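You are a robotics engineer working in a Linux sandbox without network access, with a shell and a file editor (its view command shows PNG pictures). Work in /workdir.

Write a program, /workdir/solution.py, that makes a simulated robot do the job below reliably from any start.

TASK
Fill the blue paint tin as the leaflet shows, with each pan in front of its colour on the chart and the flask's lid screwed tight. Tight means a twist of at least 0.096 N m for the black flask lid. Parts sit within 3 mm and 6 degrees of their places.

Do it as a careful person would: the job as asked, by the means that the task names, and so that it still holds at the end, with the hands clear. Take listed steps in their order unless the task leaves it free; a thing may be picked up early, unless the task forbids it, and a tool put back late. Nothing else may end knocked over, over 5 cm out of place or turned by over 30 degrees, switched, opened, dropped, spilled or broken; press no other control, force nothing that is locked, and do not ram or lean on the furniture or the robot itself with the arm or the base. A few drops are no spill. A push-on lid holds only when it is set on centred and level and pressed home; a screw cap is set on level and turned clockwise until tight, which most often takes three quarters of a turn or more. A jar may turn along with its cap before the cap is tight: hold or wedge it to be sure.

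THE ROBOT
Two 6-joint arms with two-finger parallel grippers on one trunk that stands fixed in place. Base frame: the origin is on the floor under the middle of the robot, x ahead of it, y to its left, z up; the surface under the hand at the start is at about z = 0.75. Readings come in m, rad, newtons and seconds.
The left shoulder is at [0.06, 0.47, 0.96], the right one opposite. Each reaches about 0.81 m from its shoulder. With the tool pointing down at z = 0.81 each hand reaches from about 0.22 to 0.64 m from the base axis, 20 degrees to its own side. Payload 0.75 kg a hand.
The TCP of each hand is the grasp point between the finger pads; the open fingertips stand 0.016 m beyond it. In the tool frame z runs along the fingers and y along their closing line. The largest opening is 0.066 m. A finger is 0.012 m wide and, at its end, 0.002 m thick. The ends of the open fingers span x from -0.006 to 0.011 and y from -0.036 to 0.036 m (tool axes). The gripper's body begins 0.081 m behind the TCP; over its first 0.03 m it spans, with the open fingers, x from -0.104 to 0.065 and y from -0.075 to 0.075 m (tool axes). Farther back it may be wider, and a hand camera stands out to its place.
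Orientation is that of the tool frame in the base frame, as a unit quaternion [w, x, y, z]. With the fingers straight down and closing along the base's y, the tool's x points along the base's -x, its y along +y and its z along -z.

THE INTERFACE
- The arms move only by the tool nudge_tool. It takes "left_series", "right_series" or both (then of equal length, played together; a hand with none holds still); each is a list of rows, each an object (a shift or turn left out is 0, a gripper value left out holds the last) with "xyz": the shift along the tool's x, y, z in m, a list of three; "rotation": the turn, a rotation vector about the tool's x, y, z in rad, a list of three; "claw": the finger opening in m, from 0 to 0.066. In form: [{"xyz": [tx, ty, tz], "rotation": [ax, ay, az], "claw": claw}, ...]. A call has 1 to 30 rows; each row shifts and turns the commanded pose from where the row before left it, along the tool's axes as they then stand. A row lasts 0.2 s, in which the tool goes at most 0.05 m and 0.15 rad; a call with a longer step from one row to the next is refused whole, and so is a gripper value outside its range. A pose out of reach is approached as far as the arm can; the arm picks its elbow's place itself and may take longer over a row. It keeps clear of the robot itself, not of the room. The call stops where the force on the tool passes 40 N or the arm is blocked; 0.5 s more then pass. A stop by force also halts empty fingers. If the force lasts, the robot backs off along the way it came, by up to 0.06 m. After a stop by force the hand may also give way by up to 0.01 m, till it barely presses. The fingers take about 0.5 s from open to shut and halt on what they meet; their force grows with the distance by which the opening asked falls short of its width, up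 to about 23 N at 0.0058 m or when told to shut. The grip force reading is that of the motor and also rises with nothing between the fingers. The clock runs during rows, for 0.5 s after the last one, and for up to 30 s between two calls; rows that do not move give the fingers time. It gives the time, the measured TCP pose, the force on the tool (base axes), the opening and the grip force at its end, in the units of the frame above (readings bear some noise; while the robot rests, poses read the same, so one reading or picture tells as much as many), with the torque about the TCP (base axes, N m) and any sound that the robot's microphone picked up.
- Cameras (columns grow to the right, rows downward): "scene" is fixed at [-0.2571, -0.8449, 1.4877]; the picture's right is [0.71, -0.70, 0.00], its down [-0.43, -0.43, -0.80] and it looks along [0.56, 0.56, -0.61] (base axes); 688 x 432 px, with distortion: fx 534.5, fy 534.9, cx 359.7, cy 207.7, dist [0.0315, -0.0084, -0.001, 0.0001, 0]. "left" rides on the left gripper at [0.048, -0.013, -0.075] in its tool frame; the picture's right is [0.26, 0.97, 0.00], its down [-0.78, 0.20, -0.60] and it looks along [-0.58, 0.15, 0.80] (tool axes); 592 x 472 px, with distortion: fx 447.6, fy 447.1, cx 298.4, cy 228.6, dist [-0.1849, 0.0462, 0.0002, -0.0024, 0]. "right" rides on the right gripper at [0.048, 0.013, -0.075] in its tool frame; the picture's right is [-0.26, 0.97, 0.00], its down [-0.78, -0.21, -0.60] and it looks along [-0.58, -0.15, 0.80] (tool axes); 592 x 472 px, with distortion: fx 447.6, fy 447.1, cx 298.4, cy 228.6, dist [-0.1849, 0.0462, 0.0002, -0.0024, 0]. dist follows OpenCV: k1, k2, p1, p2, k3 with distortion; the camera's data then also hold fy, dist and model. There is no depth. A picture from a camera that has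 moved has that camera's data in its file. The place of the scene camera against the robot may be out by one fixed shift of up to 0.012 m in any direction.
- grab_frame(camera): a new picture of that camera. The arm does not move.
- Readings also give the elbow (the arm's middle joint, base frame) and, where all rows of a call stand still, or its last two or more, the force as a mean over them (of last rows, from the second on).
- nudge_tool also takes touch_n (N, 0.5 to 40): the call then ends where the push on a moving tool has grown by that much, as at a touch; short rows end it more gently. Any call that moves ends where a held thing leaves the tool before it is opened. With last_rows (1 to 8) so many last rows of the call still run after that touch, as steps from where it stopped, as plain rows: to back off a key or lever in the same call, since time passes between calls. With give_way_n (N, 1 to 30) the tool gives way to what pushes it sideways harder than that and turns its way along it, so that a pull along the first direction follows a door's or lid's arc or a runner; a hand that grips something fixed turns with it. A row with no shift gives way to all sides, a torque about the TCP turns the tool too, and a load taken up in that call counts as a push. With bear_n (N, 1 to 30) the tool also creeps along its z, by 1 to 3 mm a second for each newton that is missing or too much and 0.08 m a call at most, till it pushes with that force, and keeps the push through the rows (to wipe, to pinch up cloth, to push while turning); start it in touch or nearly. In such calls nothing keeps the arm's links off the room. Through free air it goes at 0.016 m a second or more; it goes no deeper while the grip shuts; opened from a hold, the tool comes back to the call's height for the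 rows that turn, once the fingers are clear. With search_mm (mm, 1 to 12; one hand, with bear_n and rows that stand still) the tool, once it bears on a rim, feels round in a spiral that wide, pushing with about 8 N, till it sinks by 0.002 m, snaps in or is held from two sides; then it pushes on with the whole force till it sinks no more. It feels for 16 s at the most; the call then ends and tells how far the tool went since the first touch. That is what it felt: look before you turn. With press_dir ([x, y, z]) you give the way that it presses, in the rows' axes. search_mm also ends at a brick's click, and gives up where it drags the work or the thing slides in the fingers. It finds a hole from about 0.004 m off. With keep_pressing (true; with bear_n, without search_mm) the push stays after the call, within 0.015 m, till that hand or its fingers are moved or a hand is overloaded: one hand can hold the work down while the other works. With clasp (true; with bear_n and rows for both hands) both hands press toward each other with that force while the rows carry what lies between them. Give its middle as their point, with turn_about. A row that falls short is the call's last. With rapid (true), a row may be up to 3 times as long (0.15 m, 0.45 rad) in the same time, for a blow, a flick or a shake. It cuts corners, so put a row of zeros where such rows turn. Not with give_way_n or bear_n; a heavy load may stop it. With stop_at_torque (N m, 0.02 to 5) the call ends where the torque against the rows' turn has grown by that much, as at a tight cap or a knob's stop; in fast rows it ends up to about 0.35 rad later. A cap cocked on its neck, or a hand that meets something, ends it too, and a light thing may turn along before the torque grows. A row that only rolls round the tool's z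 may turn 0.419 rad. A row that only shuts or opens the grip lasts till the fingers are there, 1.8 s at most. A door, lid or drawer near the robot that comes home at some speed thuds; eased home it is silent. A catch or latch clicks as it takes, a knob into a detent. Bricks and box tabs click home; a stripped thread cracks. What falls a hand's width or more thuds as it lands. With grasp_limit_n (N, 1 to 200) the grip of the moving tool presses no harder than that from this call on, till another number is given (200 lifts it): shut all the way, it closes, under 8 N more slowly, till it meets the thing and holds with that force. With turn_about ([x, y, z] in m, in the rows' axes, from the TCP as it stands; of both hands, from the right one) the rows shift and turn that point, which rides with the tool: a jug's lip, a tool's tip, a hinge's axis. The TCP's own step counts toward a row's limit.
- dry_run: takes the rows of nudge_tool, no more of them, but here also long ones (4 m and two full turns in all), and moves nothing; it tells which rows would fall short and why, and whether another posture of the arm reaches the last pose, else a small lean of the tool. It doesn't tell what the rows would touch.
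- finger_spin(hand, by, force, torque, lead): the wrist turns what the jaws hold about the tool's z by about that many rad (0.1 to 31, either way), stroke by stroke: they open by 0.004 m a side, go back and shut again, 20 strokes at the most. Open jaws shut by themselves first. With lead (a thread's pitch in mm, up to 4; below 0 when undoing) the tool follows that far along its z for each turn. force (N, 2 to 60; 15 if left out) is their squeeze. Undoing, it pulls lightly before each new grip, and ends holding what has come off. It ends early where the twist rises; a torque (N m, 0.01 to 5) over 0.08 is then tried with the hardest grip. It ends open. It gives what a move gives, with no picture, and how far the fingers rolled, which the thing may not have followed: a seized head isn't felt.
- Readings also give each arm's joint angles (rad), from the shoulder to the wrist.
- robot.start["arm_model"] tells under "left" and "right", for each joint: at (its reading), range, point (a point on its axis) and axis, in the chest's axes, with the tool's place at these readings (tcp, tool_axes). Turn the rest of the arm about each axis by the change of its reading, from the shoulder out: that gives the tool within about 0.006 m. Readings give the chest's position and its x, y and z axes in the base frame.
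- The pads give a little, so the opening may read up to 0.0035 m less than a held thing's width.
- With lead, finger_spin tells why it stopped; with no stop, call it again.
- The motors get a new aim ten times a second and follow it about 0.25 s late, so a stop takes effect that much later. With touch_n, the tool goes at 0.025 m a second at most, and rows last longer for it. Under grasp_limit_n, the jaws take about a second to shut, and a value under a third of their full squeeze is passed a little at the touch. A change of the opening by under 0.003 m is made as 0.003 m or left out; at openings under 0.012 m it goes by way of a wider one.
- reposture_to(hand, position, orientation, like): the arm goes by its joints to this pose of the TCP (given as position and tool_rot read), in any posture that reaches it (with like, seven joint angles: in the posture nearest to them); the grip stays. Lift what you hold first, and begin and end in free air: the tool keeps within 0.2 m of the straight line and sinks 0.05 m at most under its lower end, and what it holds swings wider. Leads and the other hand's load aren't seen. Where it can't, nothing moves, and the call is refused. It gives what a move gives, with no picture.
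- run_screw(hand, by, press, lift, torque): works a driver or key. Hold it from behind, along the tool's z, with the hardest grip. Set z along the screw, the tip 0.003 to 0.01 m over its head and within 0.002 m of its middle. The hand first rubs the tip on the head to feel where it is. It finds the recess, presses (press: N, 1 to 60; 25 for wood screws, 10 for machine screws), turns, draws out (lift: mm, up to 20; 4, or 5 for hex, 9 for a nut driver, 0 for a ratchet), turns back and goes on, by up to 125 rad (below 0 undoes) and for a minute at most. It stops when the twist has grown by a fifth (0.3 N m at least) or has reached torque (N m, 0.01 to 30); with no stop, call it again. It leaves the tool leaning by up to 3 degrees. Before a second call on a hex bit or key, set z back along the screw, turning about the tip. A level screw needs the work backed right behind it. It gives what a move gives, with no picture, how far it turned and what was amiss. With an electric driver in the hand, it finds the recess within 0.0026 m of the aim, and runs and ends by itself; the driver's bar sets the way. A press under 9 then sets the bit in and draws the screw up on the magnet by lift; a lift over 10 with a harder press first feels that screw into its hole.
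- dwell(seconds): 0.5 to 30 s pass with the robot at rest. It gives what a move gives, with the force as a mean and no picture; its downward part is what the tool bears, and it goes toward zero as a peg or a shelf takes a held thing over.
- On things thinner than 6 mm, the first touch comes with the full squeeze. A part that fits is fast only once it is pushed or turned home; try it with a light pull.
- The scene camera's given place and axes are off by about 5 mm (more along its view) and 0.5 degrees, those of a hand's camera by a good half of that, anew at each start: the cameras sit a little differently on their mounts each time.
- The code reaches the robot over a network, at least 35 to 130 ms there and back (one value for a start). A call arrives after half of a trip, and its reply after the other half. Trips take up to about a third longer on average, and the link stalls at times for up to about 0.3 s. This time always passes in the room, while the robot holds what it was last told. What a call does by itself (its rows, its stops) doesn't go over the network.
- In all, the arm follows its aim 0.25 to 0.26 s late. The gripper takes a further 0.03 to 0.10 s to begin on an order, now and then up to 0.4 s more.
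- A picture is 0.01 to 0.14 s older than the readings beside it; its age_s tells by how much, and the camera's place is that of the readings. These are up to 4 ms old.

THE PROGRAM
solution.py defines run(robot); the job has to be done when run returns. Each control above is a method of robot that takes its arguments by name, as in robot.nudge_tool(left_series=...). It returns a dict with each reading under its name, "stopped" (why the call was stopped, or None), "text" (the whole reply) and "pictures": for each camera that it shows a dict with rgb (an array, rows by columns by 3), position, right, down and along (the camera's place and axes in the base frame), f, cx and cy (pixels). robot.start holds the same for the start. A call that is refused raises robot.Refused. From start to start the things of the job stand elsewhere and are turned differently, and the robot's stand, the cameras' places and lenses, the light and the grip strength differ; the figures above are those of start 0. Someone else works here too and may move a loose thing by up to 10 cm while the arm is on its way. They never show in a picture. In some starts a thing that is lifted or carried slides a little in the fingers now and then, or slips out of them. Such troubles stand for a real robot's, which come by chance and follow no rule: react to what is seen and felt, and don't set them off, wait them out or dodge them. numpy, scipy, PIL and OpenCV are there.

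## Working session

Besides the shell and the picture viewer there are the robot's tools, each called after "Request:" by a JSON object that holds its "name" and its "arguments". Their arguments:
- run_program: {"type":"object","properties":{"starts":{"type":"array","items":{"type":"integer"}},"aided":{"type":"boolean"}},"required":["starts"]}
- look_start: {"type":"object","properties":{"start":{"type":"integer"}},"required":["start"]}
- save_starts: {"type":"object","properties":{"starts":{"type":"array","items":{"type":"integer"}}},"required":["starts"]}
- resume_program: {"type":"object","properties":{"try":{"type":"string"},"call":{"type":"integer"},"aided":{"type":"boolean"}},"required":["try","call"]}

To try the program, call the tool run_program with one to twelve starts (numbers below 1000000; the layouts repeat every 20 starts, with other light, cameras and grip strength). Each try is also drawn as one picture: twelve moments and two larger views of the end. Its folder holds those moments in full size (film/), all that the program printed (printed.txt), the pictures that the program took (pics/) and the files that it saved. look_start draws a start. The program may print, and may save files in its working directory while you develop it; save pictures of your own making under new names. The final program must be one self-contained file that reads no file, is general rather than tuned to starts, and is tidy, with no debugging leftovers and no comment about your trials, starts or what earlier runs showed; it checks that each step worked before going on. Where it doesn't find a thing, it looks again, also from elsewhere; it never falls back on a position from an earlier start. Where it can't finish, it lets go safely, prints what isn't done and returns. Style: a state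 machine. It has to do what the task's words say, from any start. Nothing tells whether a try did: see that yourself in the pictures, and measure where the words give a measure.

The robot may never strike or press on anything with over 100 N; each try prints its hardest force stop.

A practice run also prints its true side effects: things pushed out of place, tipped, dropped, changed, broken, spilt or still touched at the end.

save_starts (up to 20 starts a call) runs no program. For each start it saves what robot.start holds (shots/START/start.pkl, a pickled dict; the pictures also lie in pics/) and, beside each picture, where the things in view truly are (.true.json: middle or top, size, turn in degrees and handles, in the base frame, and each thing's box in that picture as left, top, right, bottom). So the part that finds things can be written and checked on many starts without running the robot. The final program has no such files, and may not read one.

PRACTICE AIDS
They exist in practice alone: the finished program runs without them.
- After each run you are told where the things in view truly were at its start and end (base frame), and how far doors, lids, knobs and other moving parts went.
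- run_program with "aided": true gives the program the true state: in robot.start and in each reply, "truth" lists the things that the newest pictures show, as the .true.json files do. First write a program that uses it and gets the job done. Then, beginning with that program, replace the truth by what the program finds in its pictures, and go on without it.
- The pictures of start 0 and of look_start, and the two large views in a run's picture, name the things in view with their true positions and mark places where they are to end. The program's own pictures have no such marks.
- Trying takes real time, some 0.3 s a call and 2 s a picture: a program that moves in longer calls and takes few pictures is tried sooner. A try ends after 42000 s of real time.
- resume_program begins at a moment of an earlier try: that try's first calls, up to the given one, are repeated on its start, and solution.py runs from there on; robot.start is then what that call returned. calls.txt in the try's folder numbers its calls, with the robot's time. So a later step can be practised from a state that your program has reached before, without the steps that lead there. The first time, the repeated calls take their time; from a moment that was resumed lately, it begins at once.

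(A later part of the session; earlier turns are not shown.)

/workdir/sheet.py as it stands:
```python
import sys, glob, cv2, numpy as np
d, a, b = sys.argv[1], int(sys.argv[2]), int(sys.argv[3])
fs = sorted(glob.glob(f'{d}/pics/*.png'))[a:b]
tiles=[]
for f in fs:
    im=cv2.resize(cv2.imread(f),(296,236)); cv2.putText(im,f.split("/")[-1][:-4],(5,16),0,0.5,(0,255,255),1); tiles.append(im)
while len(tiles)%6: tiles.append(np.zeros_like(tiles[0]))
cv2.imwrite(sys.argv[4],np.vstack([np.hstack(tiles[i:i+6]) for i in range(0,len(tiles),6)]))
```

```bash
cd /workdir && sed -n 1,104p solution.py; python3 -m pyflakes solution.py 2>&1 | head; grep -nE "open\(|pickle|import " solution.py
```

```text
"""Fills the paint tin: eight pans in the order of the chart, the brush, the flask, and its lid screwed tight.

The hand cameras see the tin, the fingertips and the held part together, so all moves are made in the tin's axes
and every picture corrects the arm's readings. Job, at the end of the file, is the state machine.
"""
from collections import namedtuple
from itertools import islice

import numpy as np
import cv2
from scipy.linalg import block_diag
from scipy.optimize import linear_sum_assignment
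from scipy.spatial.transform import Rotation

# Kinematics of the arms, as their readings give them

HANDS = ("left", "right")
SIGN = {"left": -1.0, "right": 1.0}
SHOULDER = {"left": np.array([0.06, 0.47, 0.96]), "right": np.array([0.06, -0.47, 0.96])}
UPPER = np.array([0.05955, 0.0, 0.3])
FOREARM, HAND = 0.3, 0.1997
Q_LOW = np.array([-3.05, -1.81, 0.035, -3.05, -1.83, -3.05])
Q_HIGH = np.array([3.05, 1.22, 3.10, 3.05, 2.19, 3.05])
EX, EY, EZ = np.eye(3)
DOWN = np.diag([-1.0, 1.0, -1.0])


def exp(v):
    return cv2.Rodrigues(np.asarray(v, float).reshape(3, 1))[0]


def log(R):
    return Rotation.from_matrix(R).as_rotvec()


def wrap(a, period=2 * np.pi):
    return (a + period / 2) % period - period / 2


def chain(hand, q):
    """TCP position, tool axes, and each joint's point and axis."""
    s = SIGN[hand]
    R, p = np.eye(3), SHOULDER[hand]
    points, axes = [], []
    links = (0 * EZ, UPPER, 0 * EZ, FOREARM * EZ, 0 * EZ, HAND * EZ)
    for angle, axis, link in zip(q, (s * EZ, EY, EY, s * EZ, EY, s * EZ), links):
        points.append(p)
        axes.append(R @ axis)
        R = R @ exp(axis * angle)
        p = p + R @ link
    return p, R, np.array(points), np.array(axes)


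def fk(hand, q):
    return chain(hand, q)[:2]


def jacobian(hand, q):
    p, _, points, axes = chain(hand, q)
    return np.vstack([np.cross(axes, p - points).T, axes.T])


def gravity(hand, q):
    """Roughly the torque, in N m, that the arm's weight puts on each joint."""
    _, R, points, axes = chain(hand, q)
    masses = ((0.7, points[1:3].mean(0), 2), (0.6, points[2:5:2].mean(0), 3), (0.9, points[4] + 0.09 * R[:, 2], 6))
    return sum(-9.81 * kg * np.cross(axes, at - points)[:, 2] * (np.arange(6) < joints) for kg, at, joints in masses)


def ik(hand, p, R):
    """Elbow-up joint angles for a TCP pose, or None if it is out of reach."""
    s = SIGN[hand]
    w = p - HAND * R[:, 2] - SHOULDER[hand]
    upper, bend = np.hypot(UPPER[0], UPPER[2]), np.arctan2(UPPER[0], UPPER[2])
    c = (w @ w - upper ** 2 - FOREARM ** 2) / (2 * upper * FOREARM)
    if abs(c) > 1:
        return None
    elbow = np.arccos(c)
    q1 = s * np.arctan2(w[1], w[0])
    lean = np.arctan2(np.hypot(w[0], w[1]), w[2])
    q2 = lean - np.arctan2(FOREARM * np.sin(elbow), upper + FOREARM * c) - bend
    q3 = elbow + bend
    M = (exp(s * q1 * EZ) @ exp((q2 + q3) * EY)).T @ R
    q5 = np.arccos(np.clip(M[2, 2], -1, 1))
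    return np.array([q1, q2, q3, s * np.arctan2(M[1, 2], M[0, 2]), q5, s * np.arctan2(M[2, 1], -M[2, 0])])


def read_joints(hand, reply):
    """Joint angles, sharpened by the finer readings of the TCP and the elbow."""
    q = np.delete(np.array(reply[hand + "_joint angles"], float), 2)
    p, R, points, axes = chain(hand, q)
    J = jacobian(hand, q)
    Je = np.cross(axes, points[2] - points).T * [1, 1, 0, 0, 0, 0]
    w, x, y, z = reply[hand + "_tool_rot"]
    turn = log(Rotation.from_quat([x, y, z, w]).as_matrix() @ R.T)
    A = np.vstack([np.eye(6) / 6e-4, J[:3] / 1e-4, J[3:] / 7e-4, Je / 1e-4])
    b = np.r_[np.zeros(6), (reply[hand + "_position"] - p) / 1e-4, turn / 7e-4,
              (reply[hand + "_elbow"] - points[2]) / 1e-4]
    return q + np.linalg.lstsq(A, b, rcond=None)[0]


def facing(yaw=0.0, tilt=0.0):
    """Tool axes pointing down, turned by yaw, the fingers leaning away from the camera by tilt."""
    return exp(yaw * EZ) @ exp(-tilt * EY) @ DOWN
python3.13: No module named pyflakes
6:from collections import namedtuple
7:from itertools import islice
9:import numpy as np
10:import cv2
11:from scipy.linalg import block_diag
12:from scipy.optimize import linear_sum_assignment
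13:from scipy.spatial.transform import Rotation
```

```bash
cd /workdir && grep -l "held thing left" runs/*/printed.txt runs/*/trace.txt; for f in $(grep -l "held thing left" runs/*/trace.txt); do grep -B8 -A40 "held thing left" $f | cut -c1-200; done | head -80; grep -n "leaflet" -i solution.py
```

```text
runs/024_start27/printed.txt
runs/024_start27/trace.txt
     move 10 [ 0.6  0.3 -0.6 -0.1 -1.   0.2] q3 1.01
   look 12 left True [ 0.4  0.8 -0.3 -0.2  1.4  0.4] t 72.5
     fit yellow pan 1.0 [ -37.5 -135.7    0.2   -0.2   -0.2   -0.3]
     move 10 [ 1.1  0.2  1.8 -2.9  0.3  0.4] q3 1.01
     move 10 [ 1.3  0.7  0.7 -1.8  1.8  1.2] q3 1.01
     move 10 [ 1.4  0.6 -0.1 -2.2  1.9  1.4] q3 1.01
     gap 28.799999999999997 held [-0.   1.2 -0.1  0.5  0.   0. ]
CARRY yellow pan
   TEXT ['t: 81.8', "left joints allow a turn about the tool's z of: [1.92, -4.014]", 'stopped in row 14 (left hand): the held thing left the tool; the commanded pose is now the measured one']
Trouble: the left arm stopped: stopped in row 14 (left hand): the held thing left the tool; the commanded pose is now the measured one
RECOVER yellow pan
SEARCH yellow pan
   look 13 left True [ 0.3 -0.2 -0.1  0.3 -0.4  0.3] t 87.5
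     seen [('yellow pan', [0, 35, 21]), ('purple pan', [-18, 228, -5]), ('teal pan', [44, 229, -6]), ('green pan', [-26, 159, -5])]
PLAN yellow pan left cost 1.7 tilt 15 final
PICK yellow pan
   look 14 left True [-0.4 -0.6  0.5 -1.5 -2.5  0.6] t 94.0
     fit yellow pan 1.0 [ -0.4  35.6  22.3   0.2  -0.1 -18.8]
     seen [('red pan', [41, -168, -1]), ('blue pan', [-20, -172, -3])]
     move 10 [-0.5  0.1 -0.8 -2.7  0.9 -6.1] q3 1.78
   look 15 left True [-0.4  0.2 -0.   0.8  0.4  0.8] t 97.2
     fit yellow pan 1.0 [ -0.4  35.6  22.3   0.2  -0.1 -18.8]
     move 10 [-1.1  1.4 -0.7  6.6  5.  -0.6] q3 1.78
     move 10 [-0.1 -0.5 -0.1 -1.4  0.8 -1.6] q3 1.78
     gap 28.799999999999997 held [-0.   0.6  0.1  0.1  0.  -0. ]
CARRY yellow pan
   look 16 left True [ 0.7  0.   0.4 -0.4 -2.3  1.3] t 104.0
     fit yellow pan 1.0 [17.6 98.7 39.3 -7.6 -5.  -0.1]
     fit yellow pan 1.0 [17.6 98.8 39.4 -7.5 -5.  -0.1]
INSERT yellow pan
     move 8 [ 0.5 -0.6 -0.2  2.3  1.2  2.5] q3 2.09
   look 17 left True [-0.1 -0.   0.2 -0.1 -0.1 -0.8] t 105.7
     fit yellow pan 1.0 [17.  98.3 27.3 -7.8 -4.6 -0.2]
     fit yellow pan 1.0 [17.  98.3 27.3 -7.9 -4.6 -0.2]
     move 2 [ 0.6 -0.1  0.6  1.9 -0.7  4.3] q3 2.09
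     move 1.5 [ 0.7 -1.4  2.4 -7.4 -1.7 -1.3] q3 2.09
   look 18 left True [ 0.7 -0.5 -0.1  0.1  0.3 -2.2] t 111.5
     fit yellow pan 1.0 [ 14.9 100.1  19.8  -7.3  -3.9  -0.6]
     fit yellow pan 1.0 [ 14.9 100.   19.7  -7.4  -3.9  -0.6]
RELEASE yellow pan
   look 19 left True [-0.   0.2  0.2 -0.  -0.2 -0.5] t 114.4
     fit yellow pan 1.0 [ 15.  100.4  17.2   0.2  -0.1   0. ]
PLAN orange pan left cost 0.0 tilt 0 final
PICK orange pan
   look 20 left False [0. 0. 0. 0. 0. 0.] t 121.3
     fit orange pan 1.0 [ 41.4 163.6  -0.1   0.1   0.2 172.9]
     seen [('teal pan', [42, 225, -2]), ('green pan', [-27, 156, -1])]
     move 10 [ 0.4 -0.1  0.5 -1.5 -0.9 -2.5] q3 1.92
   look 21 left False [0. 0. 0. 0. 0. 0.] t 124.0
     fit orange pan 1.0 [ 41.6 163.7  -0.3  -0.3  -0.1 172.9]
1482:        """Takes the next part in the leaflet's order and plans its way."""
```

Request:
{"name": "run_program", "arguments": {"starts": [4108,4229,4350,4471,4592,4613,4734,4855,4976,5097,5118,5239]}}

```text
start 4108: the program ran to its end; ended at 691 s after 379 calls; force stops 0; side effects: none; picture: runs/058_start4108/film.png
truly, at the start (base frame, m): yellow paint pan middle [0.233, -0.175, 0.762], turned -85.0 degrees; orange paint pan middle [0.299, 0.206, 0.762], turned 120.0 degrees; red paint pan middle [0.31, -0.106, 0.762], turned -86.0 degrees; purple paint pan middle [0.233, 0.275, 0.762], turned -90.0 degrees; blue paint pan middle [0.233, -0.115, 0.762], turned -94.0 degrees; teal paint pan middle [0.293, 0.275, 0.762], turned -82.0 degrees; green paint pan middle [0.233, 0.215, 0.762], turned -92.0 degrees; brown paint pan middle [0.293, -0.175, 0.762], turned -84.0 degrees; red travel brush middle [0.367, 0.258, 0.77], turned -34.0 degrees; square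 water flask middle [0.367, -0.125, 0.774], turned -90.0 degrees; black flask lid middle [0.381, -0.183, 0.763], turned -62.0 degrees; paint tin lid middle [0.356, 0.05, 0.762], turned to 180.0 degrees (shut 0.0, open 180.0); paint parts board middle [0.305, 0.05, 0.761], turned -90.0 degrees; blue paint tin middle [0.252, 0.05, 0.769], turned -90.0 degrees; eraser middle [0.5, -0.225, 0.756], turned -65.0 degrees; watercolour block middle [0.54, -0.065, 0.754], turned -90.0 degrees
truly, at the end (base frame, m): yellow paint pan middle [0.266, 0.15, 0.779], turned -89.0 degrees; orange paint pan middle [0.266, 0.128, 0.779], turned 90.0 degrees; red paint pan middle [0.266, 0.105, 0.779], turned -90.0 degrees; purple paint pan middle [0.266, 0.082, 0.779], turned 90.0 degrees; blue paint pan middle [0.266, 0.06, 0.779], turned 90.0 degrees; teal paint pan middle [0.266, 0.037, 0.779], turned -90.0 degrees; green paint pan middle [0.266, 0.014, 0.779], turned 90.0 degrees; brown paint pan middle [0.266, -0.008, 0.779], turned -90.0 degrees; red travel brush middle [0.226, 0.079, 0.78], turned -179.0 degrees; square water flask middle [0.252, -0.043, 0.778], turned -91.0 degrees; black flask lid middle [0.252, -0.043, 0.794], turned -86.0 degrees; paint tin leaflet middle [0.364, -0.519, 0.883], turned -96.0 degrees
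truly, parts that move: paint tin lid turns from 0 (shut) to 180 (open) degrees: 180 at the start, 180 to 180 on the way, 180 at the end

start 4229: the program ran to its end; ended at 540 s after 308 calls; force stops 0; side effects: none; picture: runs/058_start4229/film.png
truly, at the start (base frame, m): yellow paint pan middle [0.283, -0.125, 0.762], turned -85.0 degrees; orange paint pan middle [0.353, 0.27, 0.762], turned -32.0 degrees; red paint pan middle [0.343, -0.065, 0.762], turned -87.0 degrees; purple paint pan middle [0.283, 0.325, 0.762], turned -90.0 degrees; blue paint pan middle [0.283, -0.065, 0.762], turned -94.0 degrees; teal paint pan middle [0.343, 0.325, 0.762], turned -82.0 degrees; green paint pan middle [0.283, 0.265, 0.762], turned -92.0 degrees; brown paint pan middle [0.352, -0.144, 0.762], turned -150.0 degrees; red travel brush middle [0.417, 0.308, 0.77], turned -33.0 degrees; square water flask middle [0.417, -0.075, 0.774], turned -90.0 degrees; black flask lid middle [0.417, -0.145, 0.763], turned -90.0 degrees; blue paint tin middle [0.302, 0.1, 0.769], turned -90.0 degrees; paint tin lid middle [0.406, 0.1, 0.762], turned to 180.0 degrees (shut 0.0, open 180.0); paint parts board middle [0.355, 0.1, 0.761], turned -90.0 degrees; eraser middle [0.55, -0.175, 0.756], turned -65.0 degrees; watercolour block middle [0.59, -0.015, 0.754], turned -90.0 degrees
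truly, at the end (base frame, m): yellow paint pan middle [0.317, 0.202, 0.779], turned -90.0 degrees; orange paint pan middle [0.317, 0.179, 0.779], turned -90.0 degrees; red paint pan middle [0.317, 0.156, 0.779], turned -90.0 degrees; purple paint pan middle [0.317, 0.134, 0.779], turned -90.0 degrees; blue paint pan middle [0.317, 0.111, 0.779], turned -90.0 degrees; teal paint pan middle [0.317, 0.089, 0.779], turned -90.0 degrees; green paint pan middle [0.317, 0.066, 0.779], turned -90.0 degrees; brown paint pan middle [0.317, 0.044, 0.779], turned -90.0 degrees; red travel brush middle [0.277, 0.13, 0.78], turned -179.0 degrees; square water flask middle [0.302, 0.009, 0.778], turned -91.0 degrees; black flask lid middle [0.302, 0.009, 0.794], turned -121.0 degrees; paint tin leaflet middle [0.395, -0.456, 0.883], turned -81.0 degrees
truly, parts that move: paint tin lid turns from 0 (shut) to 180 (open) degrees: 180 at the start, 180 to 180 on the way, 180 at the end

start 4350: the program ran to its end; ended at 615 s after 331 calls; force stops 0; side effects: none; picture: runs/058_start4350/film.png
truly, at the start (base frame, m): yellow paint pan middle [0.333, -0.225, 0.762], turned -85.0 degrees; orange paint pan middle [0.393, 0.165, 0.762], turned -97.0 degrees; red paint pan middle [0.393, -0.165, 0.762], turned -87.0 degrees; purple paint pan middle [0.317, 0.242, 0.762], turned 149.0 degrees; blue paint pan middle [0.319, -0.154, 0.762], turned -167.0 degrees; teal paint pan middle [0.393, 0.225, 0.762], turned -82.0 degrees; green paint pan middle [0.333, 0.165, 0.762], turned -92.0 degrees; brown paint pan middle [0.38, -0.221, 0.762], turned -68.0 degrees; red travel brush middle [0.467, 0.208, 0.77], turned -31.0 degrees; square water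 flask middle [0.453, -0.177, 0.774], turned 28.0 degrees; black flask lid middle [0.467, -0.245, 0.763], turned -90.0 degrees; blue paint tin middle [0.352, 0.0, 0.769], turned -90.0 degrees; paint parts board middle [0.405, 0.0, 0.761], turned -90.0 degrees; paint tin lid middle [0.456, 0.0, 0.762], turned to 180.0 degrees (shut 0.0, open 180.0); paint tin leaflet middle [0.466, -0.564, 0.883], turned -92.0 degrees; eraser middle [0.6, -0.275, 0.756], turned -65.0 degrees
truly, at the end (base frame, m): yellow paint pan middle [0.366, 0.099, 0.779], turned 90.0 degrees; orange paint pan middle [0.367, 0.077, 0.779], turned 91.0 degrees; red paint pan middle [0.367, 0.054, 0.779], turned -89.0 degrees; purple paint pan middle [0.367, 0.032, 0.779], turned 90.0 degrees; blue paint pan middle [0.367, 0.009, 0.779], turned -89.0 degrees; teal paint pan middle [0.367, -0.013, 0.779], turned -90.0 degrees; green paint pan middle [0.367, -0.036, 0.779], turned -89.0 degrees; brown paint pan middle [0.368, -0.059, 0.779], turned -90.0 degrees; red travel brush middle [0.327, 0.028, 0.78], turned -178.0 degrees; square water flask middle [0.353, -0.094, 0.778], turned 180.0 degrees; black flask lid middle [0.353, -0.094, 0.794], turned -121.0 degrees; paint tin leaflet middle [0.466, -0.564, 0.883], turned -92.0 degrees
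truly, parts that move: paint tin lid turns from 0 (shut) to 180 (open) degrees: 180 at the start, 180 to 180 on the way, 180 at the end

start 4471: the program ran to its end; ended at 666 s after 373 calls; force stops 0; side effects: none; picture: runs/058_start4471/film.png
truly, at the start (base frame, m): yellow paint pan middle [0.233, -0.075, 0.762], turned -85.0 degrees; orange paint pan middle [0.293, 0.315, 0.762], turned -97.0 degrees; red paint pan middle [0.293, -0.015, 0.762], turned -87.0 degrees; purple paint pan middle [0.233, 0.375, 0.762], turned -90.0 degrees; blue paint pan middle [0.233, -0.015, 0.762], turned -94.0 degrees; teal paint pan middle [0.293, 0.375, 0.762], turned -82.0 degrees; green paint pan middle [0.233, 0.315, 0.762], turned -92.0 degrees; brown paint pan middle [0.275, -0.061, 0.762], turned 164.0 degrees; red travel brush middle [0.367, 0.358, 0.77], turned -32.0 degrees; square water flask middle [0.367, -0.025, 0.774], turned -90.0 degrees; black flask lid middle [0.364, -0.082, 0.763], turned -104.0 degrees; blue paint tin middle [0.252, 0.15, 0.769], turned -90.0 degrees; paint tin lid middle [0.356, 0.15, 0.762], turned to 180.0 degrees (shut 0.0, open 180.0); paint parts board middle [0.305, 0.15, 0.761], turned -90.0 degrees; paint rag middle [0.533, 0.222, 0.759], its own corners [[0.612, 0.278, 0.754], [0.626, 0.194, 0.753], [0.474, 0.127, 0.753], [0.449, 0.291, 0.754]], 80% lying open; eraser middle [0.5, -0.125, 0.756], turned -65.0 degrees
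truly, at the end (base frame, m): yellow paint pan middle [0.266, 0.251, 0.779], turned -90.0 degrees; orange paint pan middle [0.266, 0.229, 0.779], turned 90.0 degrees; red paint pan middle [0.266, 0.206, 0.779], turned -90.0 degrees; purple paint pan middle [0.266, 0.184, 0.779], turned 90.0 degrees; blue paint pan middle [0.266, 0.161, 0.779], turned 90.0 degrees; teal paint pan middle [0.266, 0.138, 0.779], turned -90.0 degrees; green paint pan middle [0.266, 0.116, 0.779], turned -90.0 degrees; brown paint pan middle [0.266, 0.093, 0.779], turned 90.0 degrees; red travel brush middle [0.226, 0.181, 0.78], turned -179.0 degrees; square water flask middle [0.251, 0.058, 0.778], turned -91.0 degrees; black flask lid middle [0.251, 0.058, 0.794], turned -136.0 degrees; paint tin leaflet middle [0.344, -0.419, 0.883], turned -82.0 degrees; blue paint tin middle [0.251, 0.151, 0.769], turned -90.0 degrees; paint tin lid middle [0.355, 0.151, 0.762], turned to 180.0 degrees (shut 0.0, open 180.0); paint parts board middle [0.305, 0.15, 0.761], turned -90.0 degrees; creature sketch middle [0.584, -0.473, 0.835], its own corners [[0.501, -0.354, 0.797], [0.501, -0.592, 0.796], [0.667, -0.592, 0.874], [0.667, -0.354, 0.874]], 93% lying open
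truly, parts that move: paint tin lid turns from 0 (shut) to 180 (open) degrees: 180 at the start, 180 to 180 on the way, 180 at the end

start 4592: the program ran to its end; ended at 616 s after 323 calls; force stops 0; side effects: none; picture: runs/058_start4592/film.png
truly, at the start (base frame, m): yellow paint pan middle [0.333, -0.225, 0.762], turned -85.0 degrees; orange paint pan middle [0.393, 0.165, 0.762], turned -97.0 degrees; red paint pan middle [0.393, -0.165, 0.762], turned -87.0 degrees; purple paint pan middle [0.333, 0.225, 0.762], turned -90.0 degrees; blue paint pan middle [0.333, -0.165, 0.762], turned -94.0 degrees; teal paint pan middle [0.393, 0.225, 0.762], turned -82.0 degrees; green paint pan middle [0.333, 0.165, 0.762], turned -92.0 degrees; brown paint pan middle [0.393, -0.225, 0.762], turned -84.0 degrees; red travel brush middle [0.467, 0.208, 0.77], turned -33.0 degrees; square water flask middle [0.467, -0.175, 0.774], turned -90.0 degrees; black flask lid middle [0.467, -0.245, 0.763], turned -90.0 degrees; blue paint tin middle [0.352, 0.0, 0.769], turned -90.0 degrees; paint parts board middle [0.405, 0.0, 0.761], turned -90.0 degrees; paint tin lid middle [0.456, 0.0, 0.762], turned to 180.0 degrees (shut 0.0, open 180.0); eraser middle [0.6, -0.275, 0.756], turned -65.0 degrees; paint rag middle [0.633, 0.072, 0.759], its own corners [[0.712, 0.128, 0.754], [0.726, 0.044, 0.753], [0.574, -0.023, 0.753], [0.549, 0.141, 0.754]], 80% lying open
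truly, at the end (base frame, m): yellow paint pan middle [0.366, 0.101, 0.779], turned 90.0 degrees; orange paint pan middle [0.367, 0.078, 0.779], turned 90.0 degrees; red paint pan middle [0.367, 0.055, 0.779], turned -89.0 degrees; purple paint pan middle [0.366, 0.033, 0.779], turned 90.0 degrees; blue paint pan middle [0.367, 0.01, 0.779], turned -90.0 degrees; teal paint pan middle [0.367, -0.012, 0.779], turned -90.0 degrees; green paint pan middle [0.367, -0.035, 0.779], turned -90.0 degrees; brown paint pan middle [0.367, -0.057, 0.779], turned -90.0 degrees; red travel brush middle [0.327, 0.03, 0.78], turned -179.0 degrees; square water flask middle [0.352, -0.092, 0.778], turned -1.0 degrees; black flask lid middle [0.352, -0.092, 0.794], turned -120.0 degrees; paint tin leaflet middle [0.4, -0.575, 0.883], turned -92.0 degrees
truly, parts that move: paint tin lid turns from 0 (shut) to 180 (open) degrees: 180 at the start, 180 to 180 on the way, 180 at the end
Trouble: the purple pan is not where it was

start 4613: the program ran to its end; ended at 608 s after 339 calls; force stops 0; side effects: none; picture: runs/058_start4613/film.png
truly, at the start (base frame, m): yellow paint pan middle [0.283, -0.175, 0.762], turned -85.0 degrees; orange paint pan middle [0.343, 0.215, 0.762], turned -97.0 degrees; red paint pan middle [0.343, -0.115, 0.762], turned -87.0 degrees; purple paint pan middle [0.283, 0.275, 0.762], turned -90.0 degrees; blue paint pan middle [0.283, -0.115, 0.762], turned -94.0 degrees; teal paint pan middle [0.361, 0.293, 0.762], turned -126.0 degrees; green paint pan middle [0.283, 0.215, 0.762], turned -92.0 degrees; brown paint pan middle [0.343, -0.175, 0.762], turned -84.0 degrees; red travel brush middle [0.417, 0.258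, 0.77], turned -33.0 degrees; square water flask middle [0.417, -0.125, 0.774], turned -90.0 degrees; black flask lid middle [0.417, -0.195, 0.763], turned -90.0 degrees; blue paint tin middle [0.302, 0.05, 0.769], turned -90.0 degrees; paint parts board middle [0.355, 0.05, 0.761], turned -90.0 degrees; paint tin lid middle [0.406, 0.05, 0.762], turned to 180.0 degrees (shut 0.0, open 180.0); paint rag middle [0.583, 0.122, 0.759], its own corners [[0.662, 0.178, 0.754], [0.676, 0.094, 0.753], [0.524, 0.027, 0.753], [0.499, 0.191, 0.754]], 80% lying open; eraser middle [0.55, -0.225, 0.756], turned -65.0 degrees
truly, at the end (base frame, m): yellow paint pan middle [0.315, 0.149, 0.779], turned 90.0 degrees; orange paint pan middle [0.316, 0.126, 0.779], turned 90.0 degrees; red paint pan middle [0.316, 0.104, 0.779], turned -90.0 degrees; purple paint pan middle [0.316, 0.081, 0.779], turned -90.0 degrees; blue paint pan middle [0.316, 0.058, 0.779], turned -90.0 degrees; teal paint pan middle [0.316, 0.036, 0.779], turned -90.0 degrees; green paint pan middle [0.316, 0.013, 0.779], turned -90.0 degrees; brown paint pan middle [0.316, -0.01, 0.779], turned -90.0 degrees; red travel brush middle [0.276, 0.078, 0.78], turned -179.0 degrees; square water flask middle [0.301, -0.044, 0.778], turned -1.0 degrees; black flask lid middle [0.301, -0.044, 0.794], turned -121.0 degrees; paint tin leaflet middle [0.409, -0.529, 0.883], turned -86.0 degrees
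truly, parts that move: paint tin lid turns from 0 (shut) to 180 (open) degrees: 180 at the start, 180 to 180 on the way, 180 at the end
Trouble: the brush does not sit in its place

start 4734: the program ran to its end; ended at 693 s after 379 calls; force stops 0; side effects: none; picture: runs/058_start4734/film.png
truly, at the start (base frame, m): yellow paint pan middle [0.233, -0.125, 0.762], turned -85.0 degrees; orange paint pan middle [0.293, 0.265, 0.762], turned -97.0 degrees; red paint pan middle [0.281, -0.076, 0.762], turned -49.0 degrees; purple paint pan middle [0.233, 0.325, 0.762], turned -90.0 degrees; blue paint pan middle [0.233, -0.065, 0.762], turned -94.0 degrees; teal paint pan middle [0.293, 0.325, 0.762], turned -82.0 degrees; green paint pan middle [0.233, 0.265, 0.762], turned -92.0 degrees; brown paint pan middle [0.297, -0.132, 0.762], turned 166.0 degrees; red travel brush middle [0.367, 0.308, 0.77], turned -33.0 degrees; square water flask middle [0.367, -0.075, 0.774], turned -90.0 degrees; black flask lid middle [0.367, -0.127, 0.763], turned -21.0 degrees; eraser middle [0.5, -0.175, 0.756], turned -65.0 degrees; paint tin lid middle [0.356, 0.1, 0.762], turned to 180.0 degrees (shut 0.0, open 180.0); paint parts board middle [0.305, 0.1, 0.761], turned -90.0 degrees; blue paint tin middle [0.252, 0.1, 0.769], turned -90.0 degrees; watercolour block middle [0.54, -0.015, 0.754], turned -90.0 degrees
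truly, at the end (base frame, m): yellow paint pan middle [0.266, 0.202, 0.779], turned -89.0 degrees; orange paint pan middle [0.266, 0.18, 0.779], turned 90.0 degrees; red paint pan middle [0.266, 0.157, 0.779], turned -90.0 degrees; purple paint pan middle [0.266, 0.134, 0.779], turned 90.0 degrees; blue paint pan middle [0.266, 0.111, 0.779], turned 90.0 degrees; teal paint pan middle [0.266, 0.089, 0.779], turned -90.0 degrees; green paint pan middle [0.266, 0.067, 0.779], turned 90.0 degrees; brown paint pan middle [0.266, 0.044, 0.779], turned 90.0 degrees; red travel brush middle [0.226, 0.131, 0.78], turned -179.0 degrees; square water flask middle [0.251, 0.009, 0.778], turned -91.0 degrees; black flask lid middle [0.251, 0.009, 0.794], turned -52.0 degrees; paint tin leaflet middle [0.379, -0.472, 0.883], turned -90.0 degrees
truly, parts that move: paint tin lid turns from 0 (shut) to 180 (open) degrees: 180 at the start, 180 to 180 on the way, 180 at the end

start 4855: the program ran to its end; ended at 632 s after 371 calls; force stops 0; side effects: none; picture: runs/058_start4855/film.png
truly, at the start (base frame, m): yellow paint pan middle [0.233, -0.125, 0.762], turned -85.0 degrees; orange paint pan middle [0.293, 0.265, 0.762], turned -97.0 degrees; red paint pan middle [0.299, -0.059, 0.762], turned 138.0 degrees; purple paint pan middle [0.233, 0.325, 0.762], turned -90.0 degrees; blue paint pan middle [0.246, -0.049, 0.762], turned 102.0 degrees; teal paint pan middle [0.293, 0.325, 0.762], turned -82.0 degrees; green paint pan middle [0.233, 0.265, 0.762], turned -92.0 degrees; brown paint pan middle [0.293, -0.125, 0.762], turned -84.0 degrees; red travel brush middle [0.367, 0.308, 0.77], turned -34.0 degrees; square water flask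 middle [0.367, -0.075, 0.774], turned -90.0 degrees; black flask lid middle [0.367, -0.145, 0.763], turned -90.0 degrees; eraser middle [0.5, -0.175, 0.756], turned -65.0 degrees; paint rag middle [0.533, 0.172, 0.759], its own corners [[0.612, 0.228, 0.754], [0.626, 0.144, 0.753], [0.474, 0.077, 0.753], [0.449, 0.241, 0.754]], 80% lying open; paint tin lid middle [0.356, 0.1, 0.762], turned to 180.0 degrees (shut 0.0, open 180.0); paint parts board middle [0.305, 0.1, 0.761], turned -90.0 degrees; blue paint tin middle [0.252, 0.1, 0.769], turned -90.0 degrees
truly, at the end (base frame, m): yellow paint pan middle [0.266, 0.203, 0.779], turned -90.0 degrees; orange paint pan middle [0.266, 0.18, 0.779], turned 90.0 degrees; red paint pan middle [0.266, 0.158, 0.779], turned 89.0 degrees; purple paint pan middle [0.267, 0.135, 0.779], turned 90.0 degrees; blue paint pan middle [0.266, 0.112, 0.779], turned 90.0 degrees; teal paint pan middle [0.267, 0.09, 0.779], turned -90.0 degrees; green paint pan middle [0.266, 0.067, 0.779], turned -90.0 degrees; brown paint pan middle [0.267, 0.045, 0.779], turned -90.0 degrees; red travel brush middle [0.226, 0.132, 0.78], turned -179.0 degrees; square water flask middle [0.252, 0.01, 0.778], turned -91.0 degrees; black flask lid middle [0.252, 0.01, 0.794], turned -121.0 degrees; paint tin leaflet middle [0.332, -0.451, 0.883], turned -94.0 degrees
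truly, parts that move: paint tin lid turns from 0 (shut) to 180 (open) degrees: 180 at the start, 180 to 180 on the way, 180 at the end

start 4976: the program ran to its end; ended at 689 s after 356 calls; force stops 0; side effects: none; picture: runs/058_start4976/film.png
truly, at the start (base frame, m): yellow paint pan middle [0.233, -0.275, 0.762], turned -85.0 degrees; orange paint pan middle [0.293, 0.115, 0.762], turned -97.0 degrees; red paint pan middle [0.293, -0.215, 0.762], turned -87.0 degrees; purple paint pan middle [0.237, 0.182, 0.762], turned 90.0 degrees; blue paint pan middle [0.233, -0.215, 0.762], turned -94.0 degrees; teal paint pan middle [0.293, 0.175, 0.762], turned -82.0 degrees; green paint pan middle [0.233, 0.115, 0.762], turned -92.0 degrees; brown paint pan middle [0.293, -0.275, 0.762], turned -84.0 degrees; red travel brush middle [0.367, 0.158, 0.77], turned -33.0 degrees; square water flask middle [0.367, -0.225, 0.774], turned -90.0 degrees; black flask lid middle [0.367, -0.295, 0.763], turned -90.0 degrees; paint tin lid middle [0.356, -0.05, 0.762], turned to 180.0 degrees (shut 0.0, open 180.0); blue paint tin middle [0.252, -0.05, 0.769], turned -90.0 degrees; paint parts board middle [0.305, -0.05, 0.761], turned -90.0 degrees; paint tin leaflet middle [0.332, -0.604, 0.883], turned -93.0 degrees; paint rag middle [0.533, 0.022, 0.759], its own corners [[0.612, 0.078, 0.754], [0.626, -0.006, 0.753], [0.474, -0.073, 0.753], [0.449, 0.091, 0.754]], 80% lying open
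truly, at the end (base frame, m): yellow paint pan middle [0.267, 0.052, 0.779], turned 90.0 degrees; orange paint pan middle [0.267, 0.03, 0.779], turned -90.0 degrees; red paint pan middle [0.267, 0.007, 0.779], turned -91.0 degrees; purple paint pan middle [0.267, -0.015, 0.779], turned 90.0 degrees; blue paint pan middle [0.268, -0.038, 0.779], turned 90.0 degrees; teal paint pan middle [0.267, -0.06, 0.779], turned -90.0 degrees; green paint pan middle [0.268, -0.083, 0.779], turned 90.0 degrees; brown paint pan middle [0.267, -0.106, 0.779], turned -90.0 degrees; red travel brush middle [0.227, -0.018, 0.78], turned -179.0 degrees; square water flask middle [0.253, -0.141, 0.778], turned -91.0 degrees; black flask lid middle [0.253, -0.141, 0.794], turned -121.0 degrees; paint tin leaflet middle [0.332, -0.604, 0.883], turned -93.0 degrees; eraser middle [0.5, -0.325, 0.756], turned -65.0 degrees
truly, parts that move: paint tin lid turns from 0 (shut) to 180 (open) degrees: 180 at the start, 180 to 180 on the way, 180 at the end

start 5097: the program ran to its end; ended at 632 s after 346 calls; force stops 0; side effects: none; picture: runs/058_start5097/film.png
truly, at the start (base frame, m): yellow paint pan middle [0.333, -0.225, 0.762], turned -85.0 degrees; orange paint pan middle [0.393, 0.165, 0.762], turned -97.0 degrees; red paint pan middle [0.378, -0.181, 0.762], turned -31.0 degrees; purple paint pan middle [0.333, 0.225, 0.762], turned -90.0 degrees; blue paint pan middle [0.333, -0.165, 0.762], turned -94.0 degrees; teal paint pan middle [0.393, 0.225, 0.762], turned -82.0 degrees; green paint pan middle [0.317, 0.164, 0.762], turned -161.0 degrees; brown paint pan middle [0.393, -0.225, 0.762], turned -84.0 degrees; red travel brush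 middle [0.467, 0.208, 0.77], turned -32.0 degrees; square water flask middle [0.467, -0.175, 0.774], turned -90.0 degrees; black flask lid middle [0.467, -0.245, 0.763], turned -90.0 degrees; blue paint tin middle [0.352, 0.0, 0.769], turned -90.0 degrees; paint parts board middle [0.405, 0.0, 0.761], turned -90.0 degrees; paint tin lid middle [0.456, 0.0, 0.762], turned to 180.0 degrees (shut 0.0, open 180.0); paint rag middle [0.633, 0.072, 0.759], its own corners [[0.712, 0.128, 0.754], [0.726, 0.044, 0.753], [0.574, -0.023, 0.753], [0.549, 0.141, 0.754]], 80% lying open; eraser middle [0.6, -0.275, 0.756], turned -65.0 degrees
truly, at the end (base frame, m): yellow paint pan middle [0.366, 0.1, 0.779], turned 91.0 degrees; orange paint pan middle [0.366, 0.077, 0.779], turned -90.0 degrees; red paint pan middle [0.366, 0.054, 0.779], turned -90.0 degrees; purple paint pan middle [0.366, 0.032, 0.779], turned -90.0 degrees; blue paint pan middle [0.366, 0.009, 0.779], turned -89.0 degrees; teal paint pan middle [0.366, -0.013, 0.779], turned 90.0 degrees; green paint pan middle [0.366, -0.036, 0.779], turned 91.0 degrees; brown paint pan middle [0.367, -0.058, 0.779], turned -90.0 degrees; red travel brush middle [0.326, 0.03, 0.78], turned -178.0 degrees; square water flask middle [0.352, -0.093, 0.778], turned -91.0 degrees; black flask lid middle [0.352, -0.093, 0.794], turned -134.0 degrees; paint tin leaflet middle [0.464, -0.561, 0.883], turned -92.0 degrees
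truly, parts that move: paint tin lid turns from 0 (shut) to 180 (open) degrees: 180 at the start, 180 to 180 on the way, 180 at the end
Trouble: the teal pan is not where it was

start 5118: the program ran to its end; ended at 587 s after 324 calls; force stops 0; side effects: none; picture: runs/058_start5118/film.png
truly, at the start (base frame, m): yellow paint pan middle [0.333, -0.075, 0.762], turned -85.0 degrees; orange paint pan middle [0.411, 0.298, 0.762], turned -105.0 degrees; red paint pan middle [0.393, -0.015, 0.762], turned -87.0 degrees; purple paint pan middle [0.333, 0.375, 0.762], turned -90.0 degrees; blue paint pan middle [0.333, -0.015, 0.762], turned -94.0 degrees; teal paint pan middle [0.406, 0.392, 0.762], turned 13.0 degrees; green paint pan middle [0.333, 0.315, 0.762], turned -92.0 degrees; brown paint pan middle [0.393, -0.075, 0.762], turned -84.0 degrees; red travel brush middle [0.467, 0.358, 0.77], turned -34.0 degrees; square water flask middle [0.468, -0.044, 0.774], turned -148.0 degrees; black flask lid middle [0.47, -0.113, 0.763], turned 6.0 degrees; blue paint tin middle [0.352, 0.15, 0.769], turned -90.0 degrees; paint parts board middle [0.405, 0.15, 0.761], turned -90.0 degrees; paint tin lid middle [0.456, 0.15, 0.762], turned to 180.0 degrees (shut 0.0, open 180.0); paint rag middle [0.633, 0.222, 0.759], its own corners [[0.712, 0.278, 0.754], [0.726, 0.194, 0.753], [0.574, 0.127, 0.753], [0.549, 0.291, 0.754]], 80% lying open; ruler middle [0.72, 0.425, 0.751], turned -2.0 degrees
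truly, at the end (base frame, m): yellow paint pan middle [0.366, 0.251, 0.779], turned -91.0 degrees; orange paint pan middle [0.366, 0.229, 0.779], turned 90.0 degrees; red paint pan middle [0.366, 0.206, 0.779], turned -90.0 degrees; purple paint pan middle [0.366, 0.183, 0.779], turned -90.0 degrees; blue paint pan middle [0.367, 0.161, 0.779], turned -90.0 degrees; teal paint pan middle [0.367, 0.138, 0.779], turned 90.0 degrees; green paint pan middle [0.366, 0.116, 0.779], turned 90.0 degrees; brown paint pan middle [0.366, 0.093, 0.779], turned 90.0 degrees; red travel brush middle [0.326, 0.181, 0.78], turned -179.0 degrees; square water flask middle [0.351, 0.058, 0.778], turned -91.0 degrees; black flask lid middle [0.351, 0.058, 0.794], turned 96.0 degrees; paint tin leaflet middle [0.424, -0.438, 0.883], turned -93.0 degrees; blue paint tin middle [0.351, 0.151, 0.769], turned -90.0 degrees
truly, parts that move: paint tin lid turns from 0 (shut) to 180 (open) degrees: 180 at the start, 180 to 180 on the way, 180 at the end
Trouble: the left hand is held back

start 5239: the program ran to its end; ended at 694 s after 375 calls; force stops 0; side effects: none; picture: runs/058_start5239/film.png
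truly, at the start (base frame, m): orange paint pan middle [0.293, 0.115, 0.762], turned -97.0 degrees; purple paint pan middle [0.233, 0.175, 0.762], turned -90.0 degrees; blue paint pan middle [0.233, -0.215, 0.762], turned -94.0 degrees; teal paint pan middle [0.293, 0.175, 0.762], turned -82.0 degrees; green paint pan middle [0.233, 0.115, 0.762], turned -92.0 degrees; brown paint pan middle [0.293, -0.275, 0.762], turned -84.0 degrees; red travel brush middle [0.367, 0.158, 0.77], turned -32.0 degrees; square water flask middle [0.365, -0.242, 0.774], turned -118.0 degrees; black flask lid middle [0.364, -0.31, 0.763], turned 137.0 degrees; paint tin lid middle [0.356, -0.05, 0.762], turned to 180.0 degrees (shut 0.0, open 180.0); paint parts board middle [0.305, -0.05, 0.761], turned -90.0 degrees; blue paint tin middle [0.252, -0.05, 0.769], turned -90.0 degrees; paint rag middle [0.533, 0.022, 0.759], its own corners [[0.612, 0.078, 0.754], [0.626, -0.006, 0.753], [0.474, -0.073, 0.753], [0.449, 0.091, 0.754]], 80% lying open; paint tin leaflet middle [0.301, -0.608, 0.883], turned -89.0 degrees; eraser middle [0.5, -0.325, 0.756], turned -65.0 degrees; watercolour block middle [0.54, -0.165, 0.754], turned -90.0 degrees
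truly, at the end (base frame, m): yellow paint pan middle [0.267, 0.053, 0.779], turned 90.0 degrees; orange paint pan middle [0.268, 0.031, 0.779], turned -89.0 degrees; red paint pan middle [0.268, 0.008, 0.779], turned -90.0 degrees; purple paint pan middle [0.268, -0.015, 0.779], turned 91.0 degrees; blue paint pan middle [0.268, -0.037, 0.779], turned -90.0 degrees; teal paint pan middle [0.268, -0.06, 0.779], turned -90.0 degrees; green paint pan middle [0.268, -0.083, 0.779], turned 90.0 degrees; brown paint pan middle [0.269, -0.105, 0.779], turned -89.0 degrees; red travel brush middle [0.228, -0.016, 0.78], turned -178.0 degrees; square water flask middle [0.254, -0.14, 0.778], turned -90.0 degrees; black flask lid middle [0.254, -0.14, 0.794], turned 107.0 degrees; paint tin leaflet middle [0.301, -0.608, 0.883], turned -89.0 degrees; eraser middle [0.5, -0.325, 0.756], turned -65.0 degrees
truly, parts that move: paint tin lid turns from 0 (shut) to 180 (open) degrees: 180 at the start, 180 to 180 on the way, 180 at the end
Trouble: the blue pan is not where it was
Trouble: the tin was not seen where it had been
```

```bash
cd /workdir && ls runs/058_start5239/pics/*.png | wc -l; python3 sheet.py runs/058_start5239 36 66 v/s5239.png; head -5 runs/058_start5118/calls.txt | cut -c1-300; ls runs/058_start5118
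```

```text
101
1 4.7 s nudge_tool
2 7.7 s nudge_tool
3 10.2 s nudge_tool
4 12.8 s nudge_tool
5 12.9 s grab_frame
calls.txt
film
film.png
pics
printed.txt
solution.py
```

View /workdir/v/s5239.png

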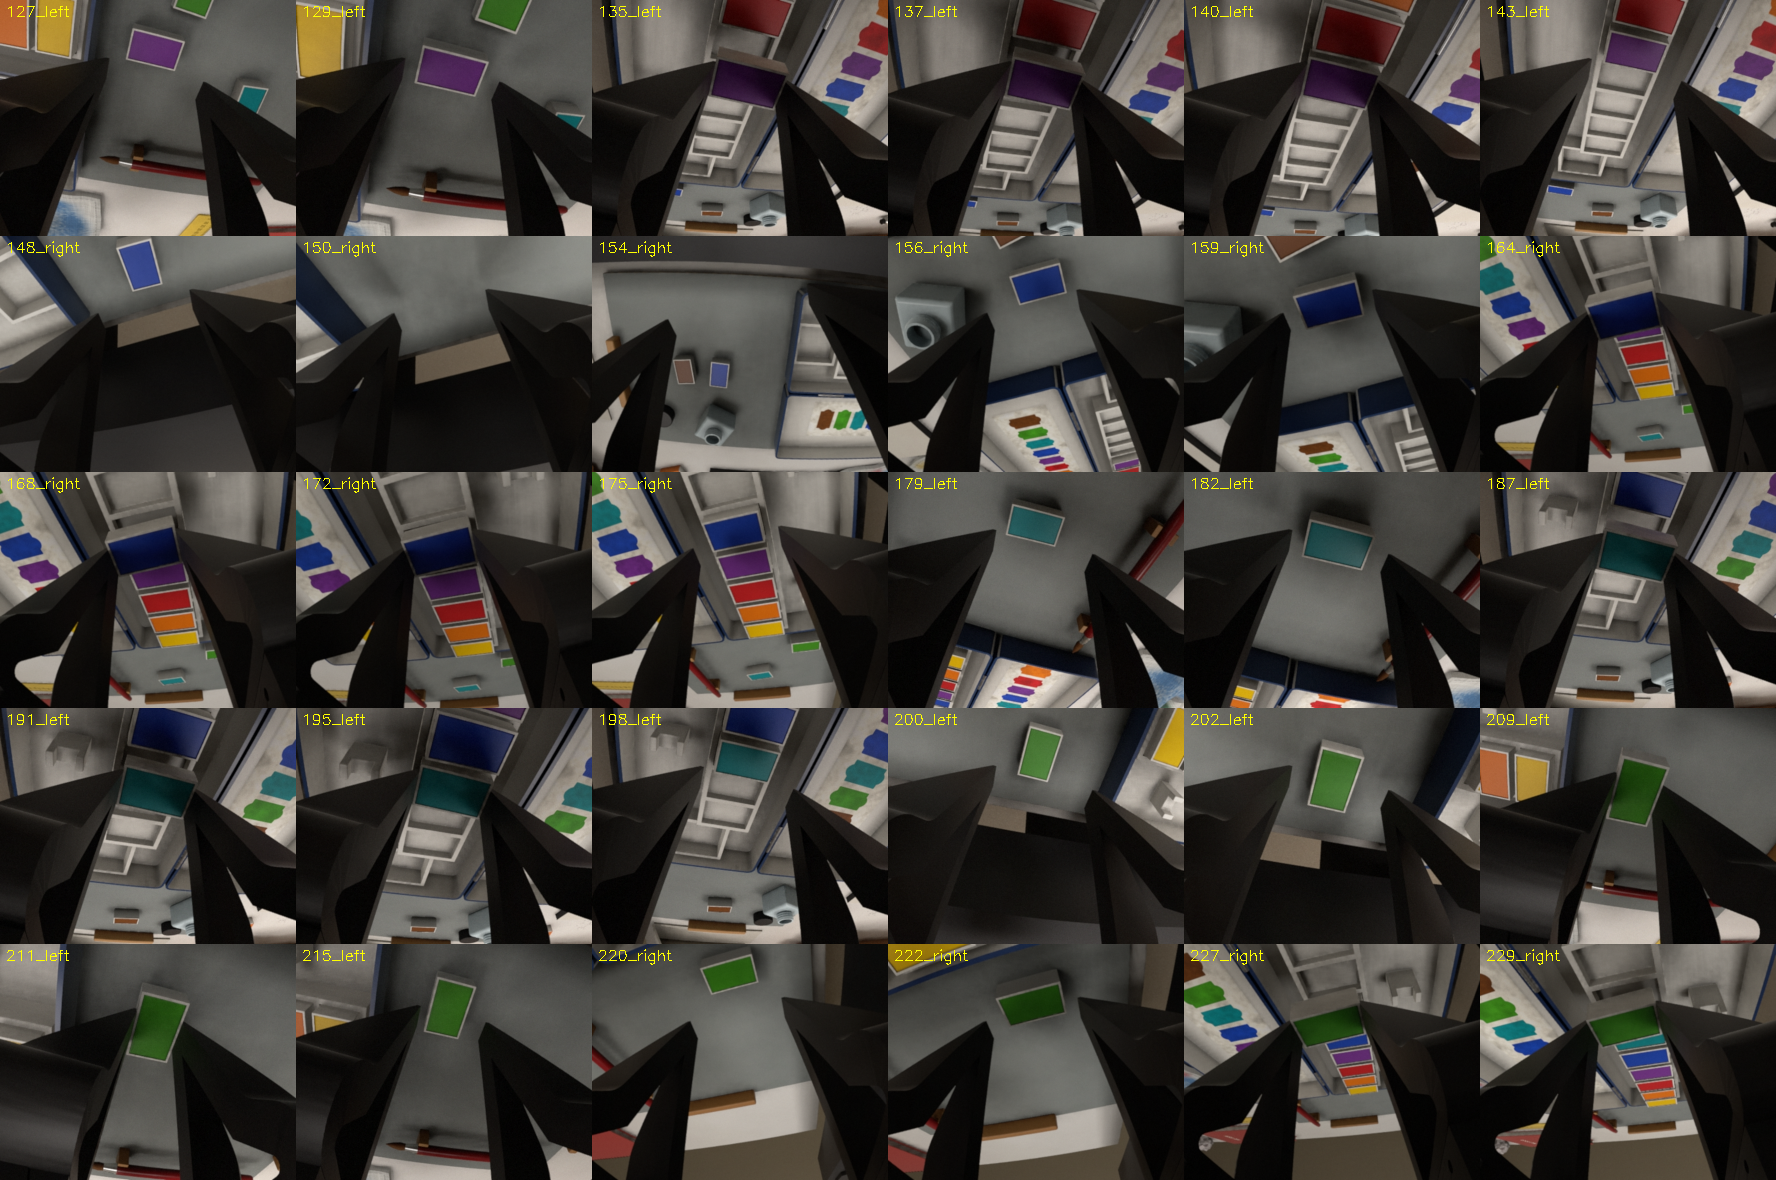

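```bash
cd /workdir && python3 sheet.py runs/058_start5239 71 101 v/s5239.png
```

```text
(no output)
```

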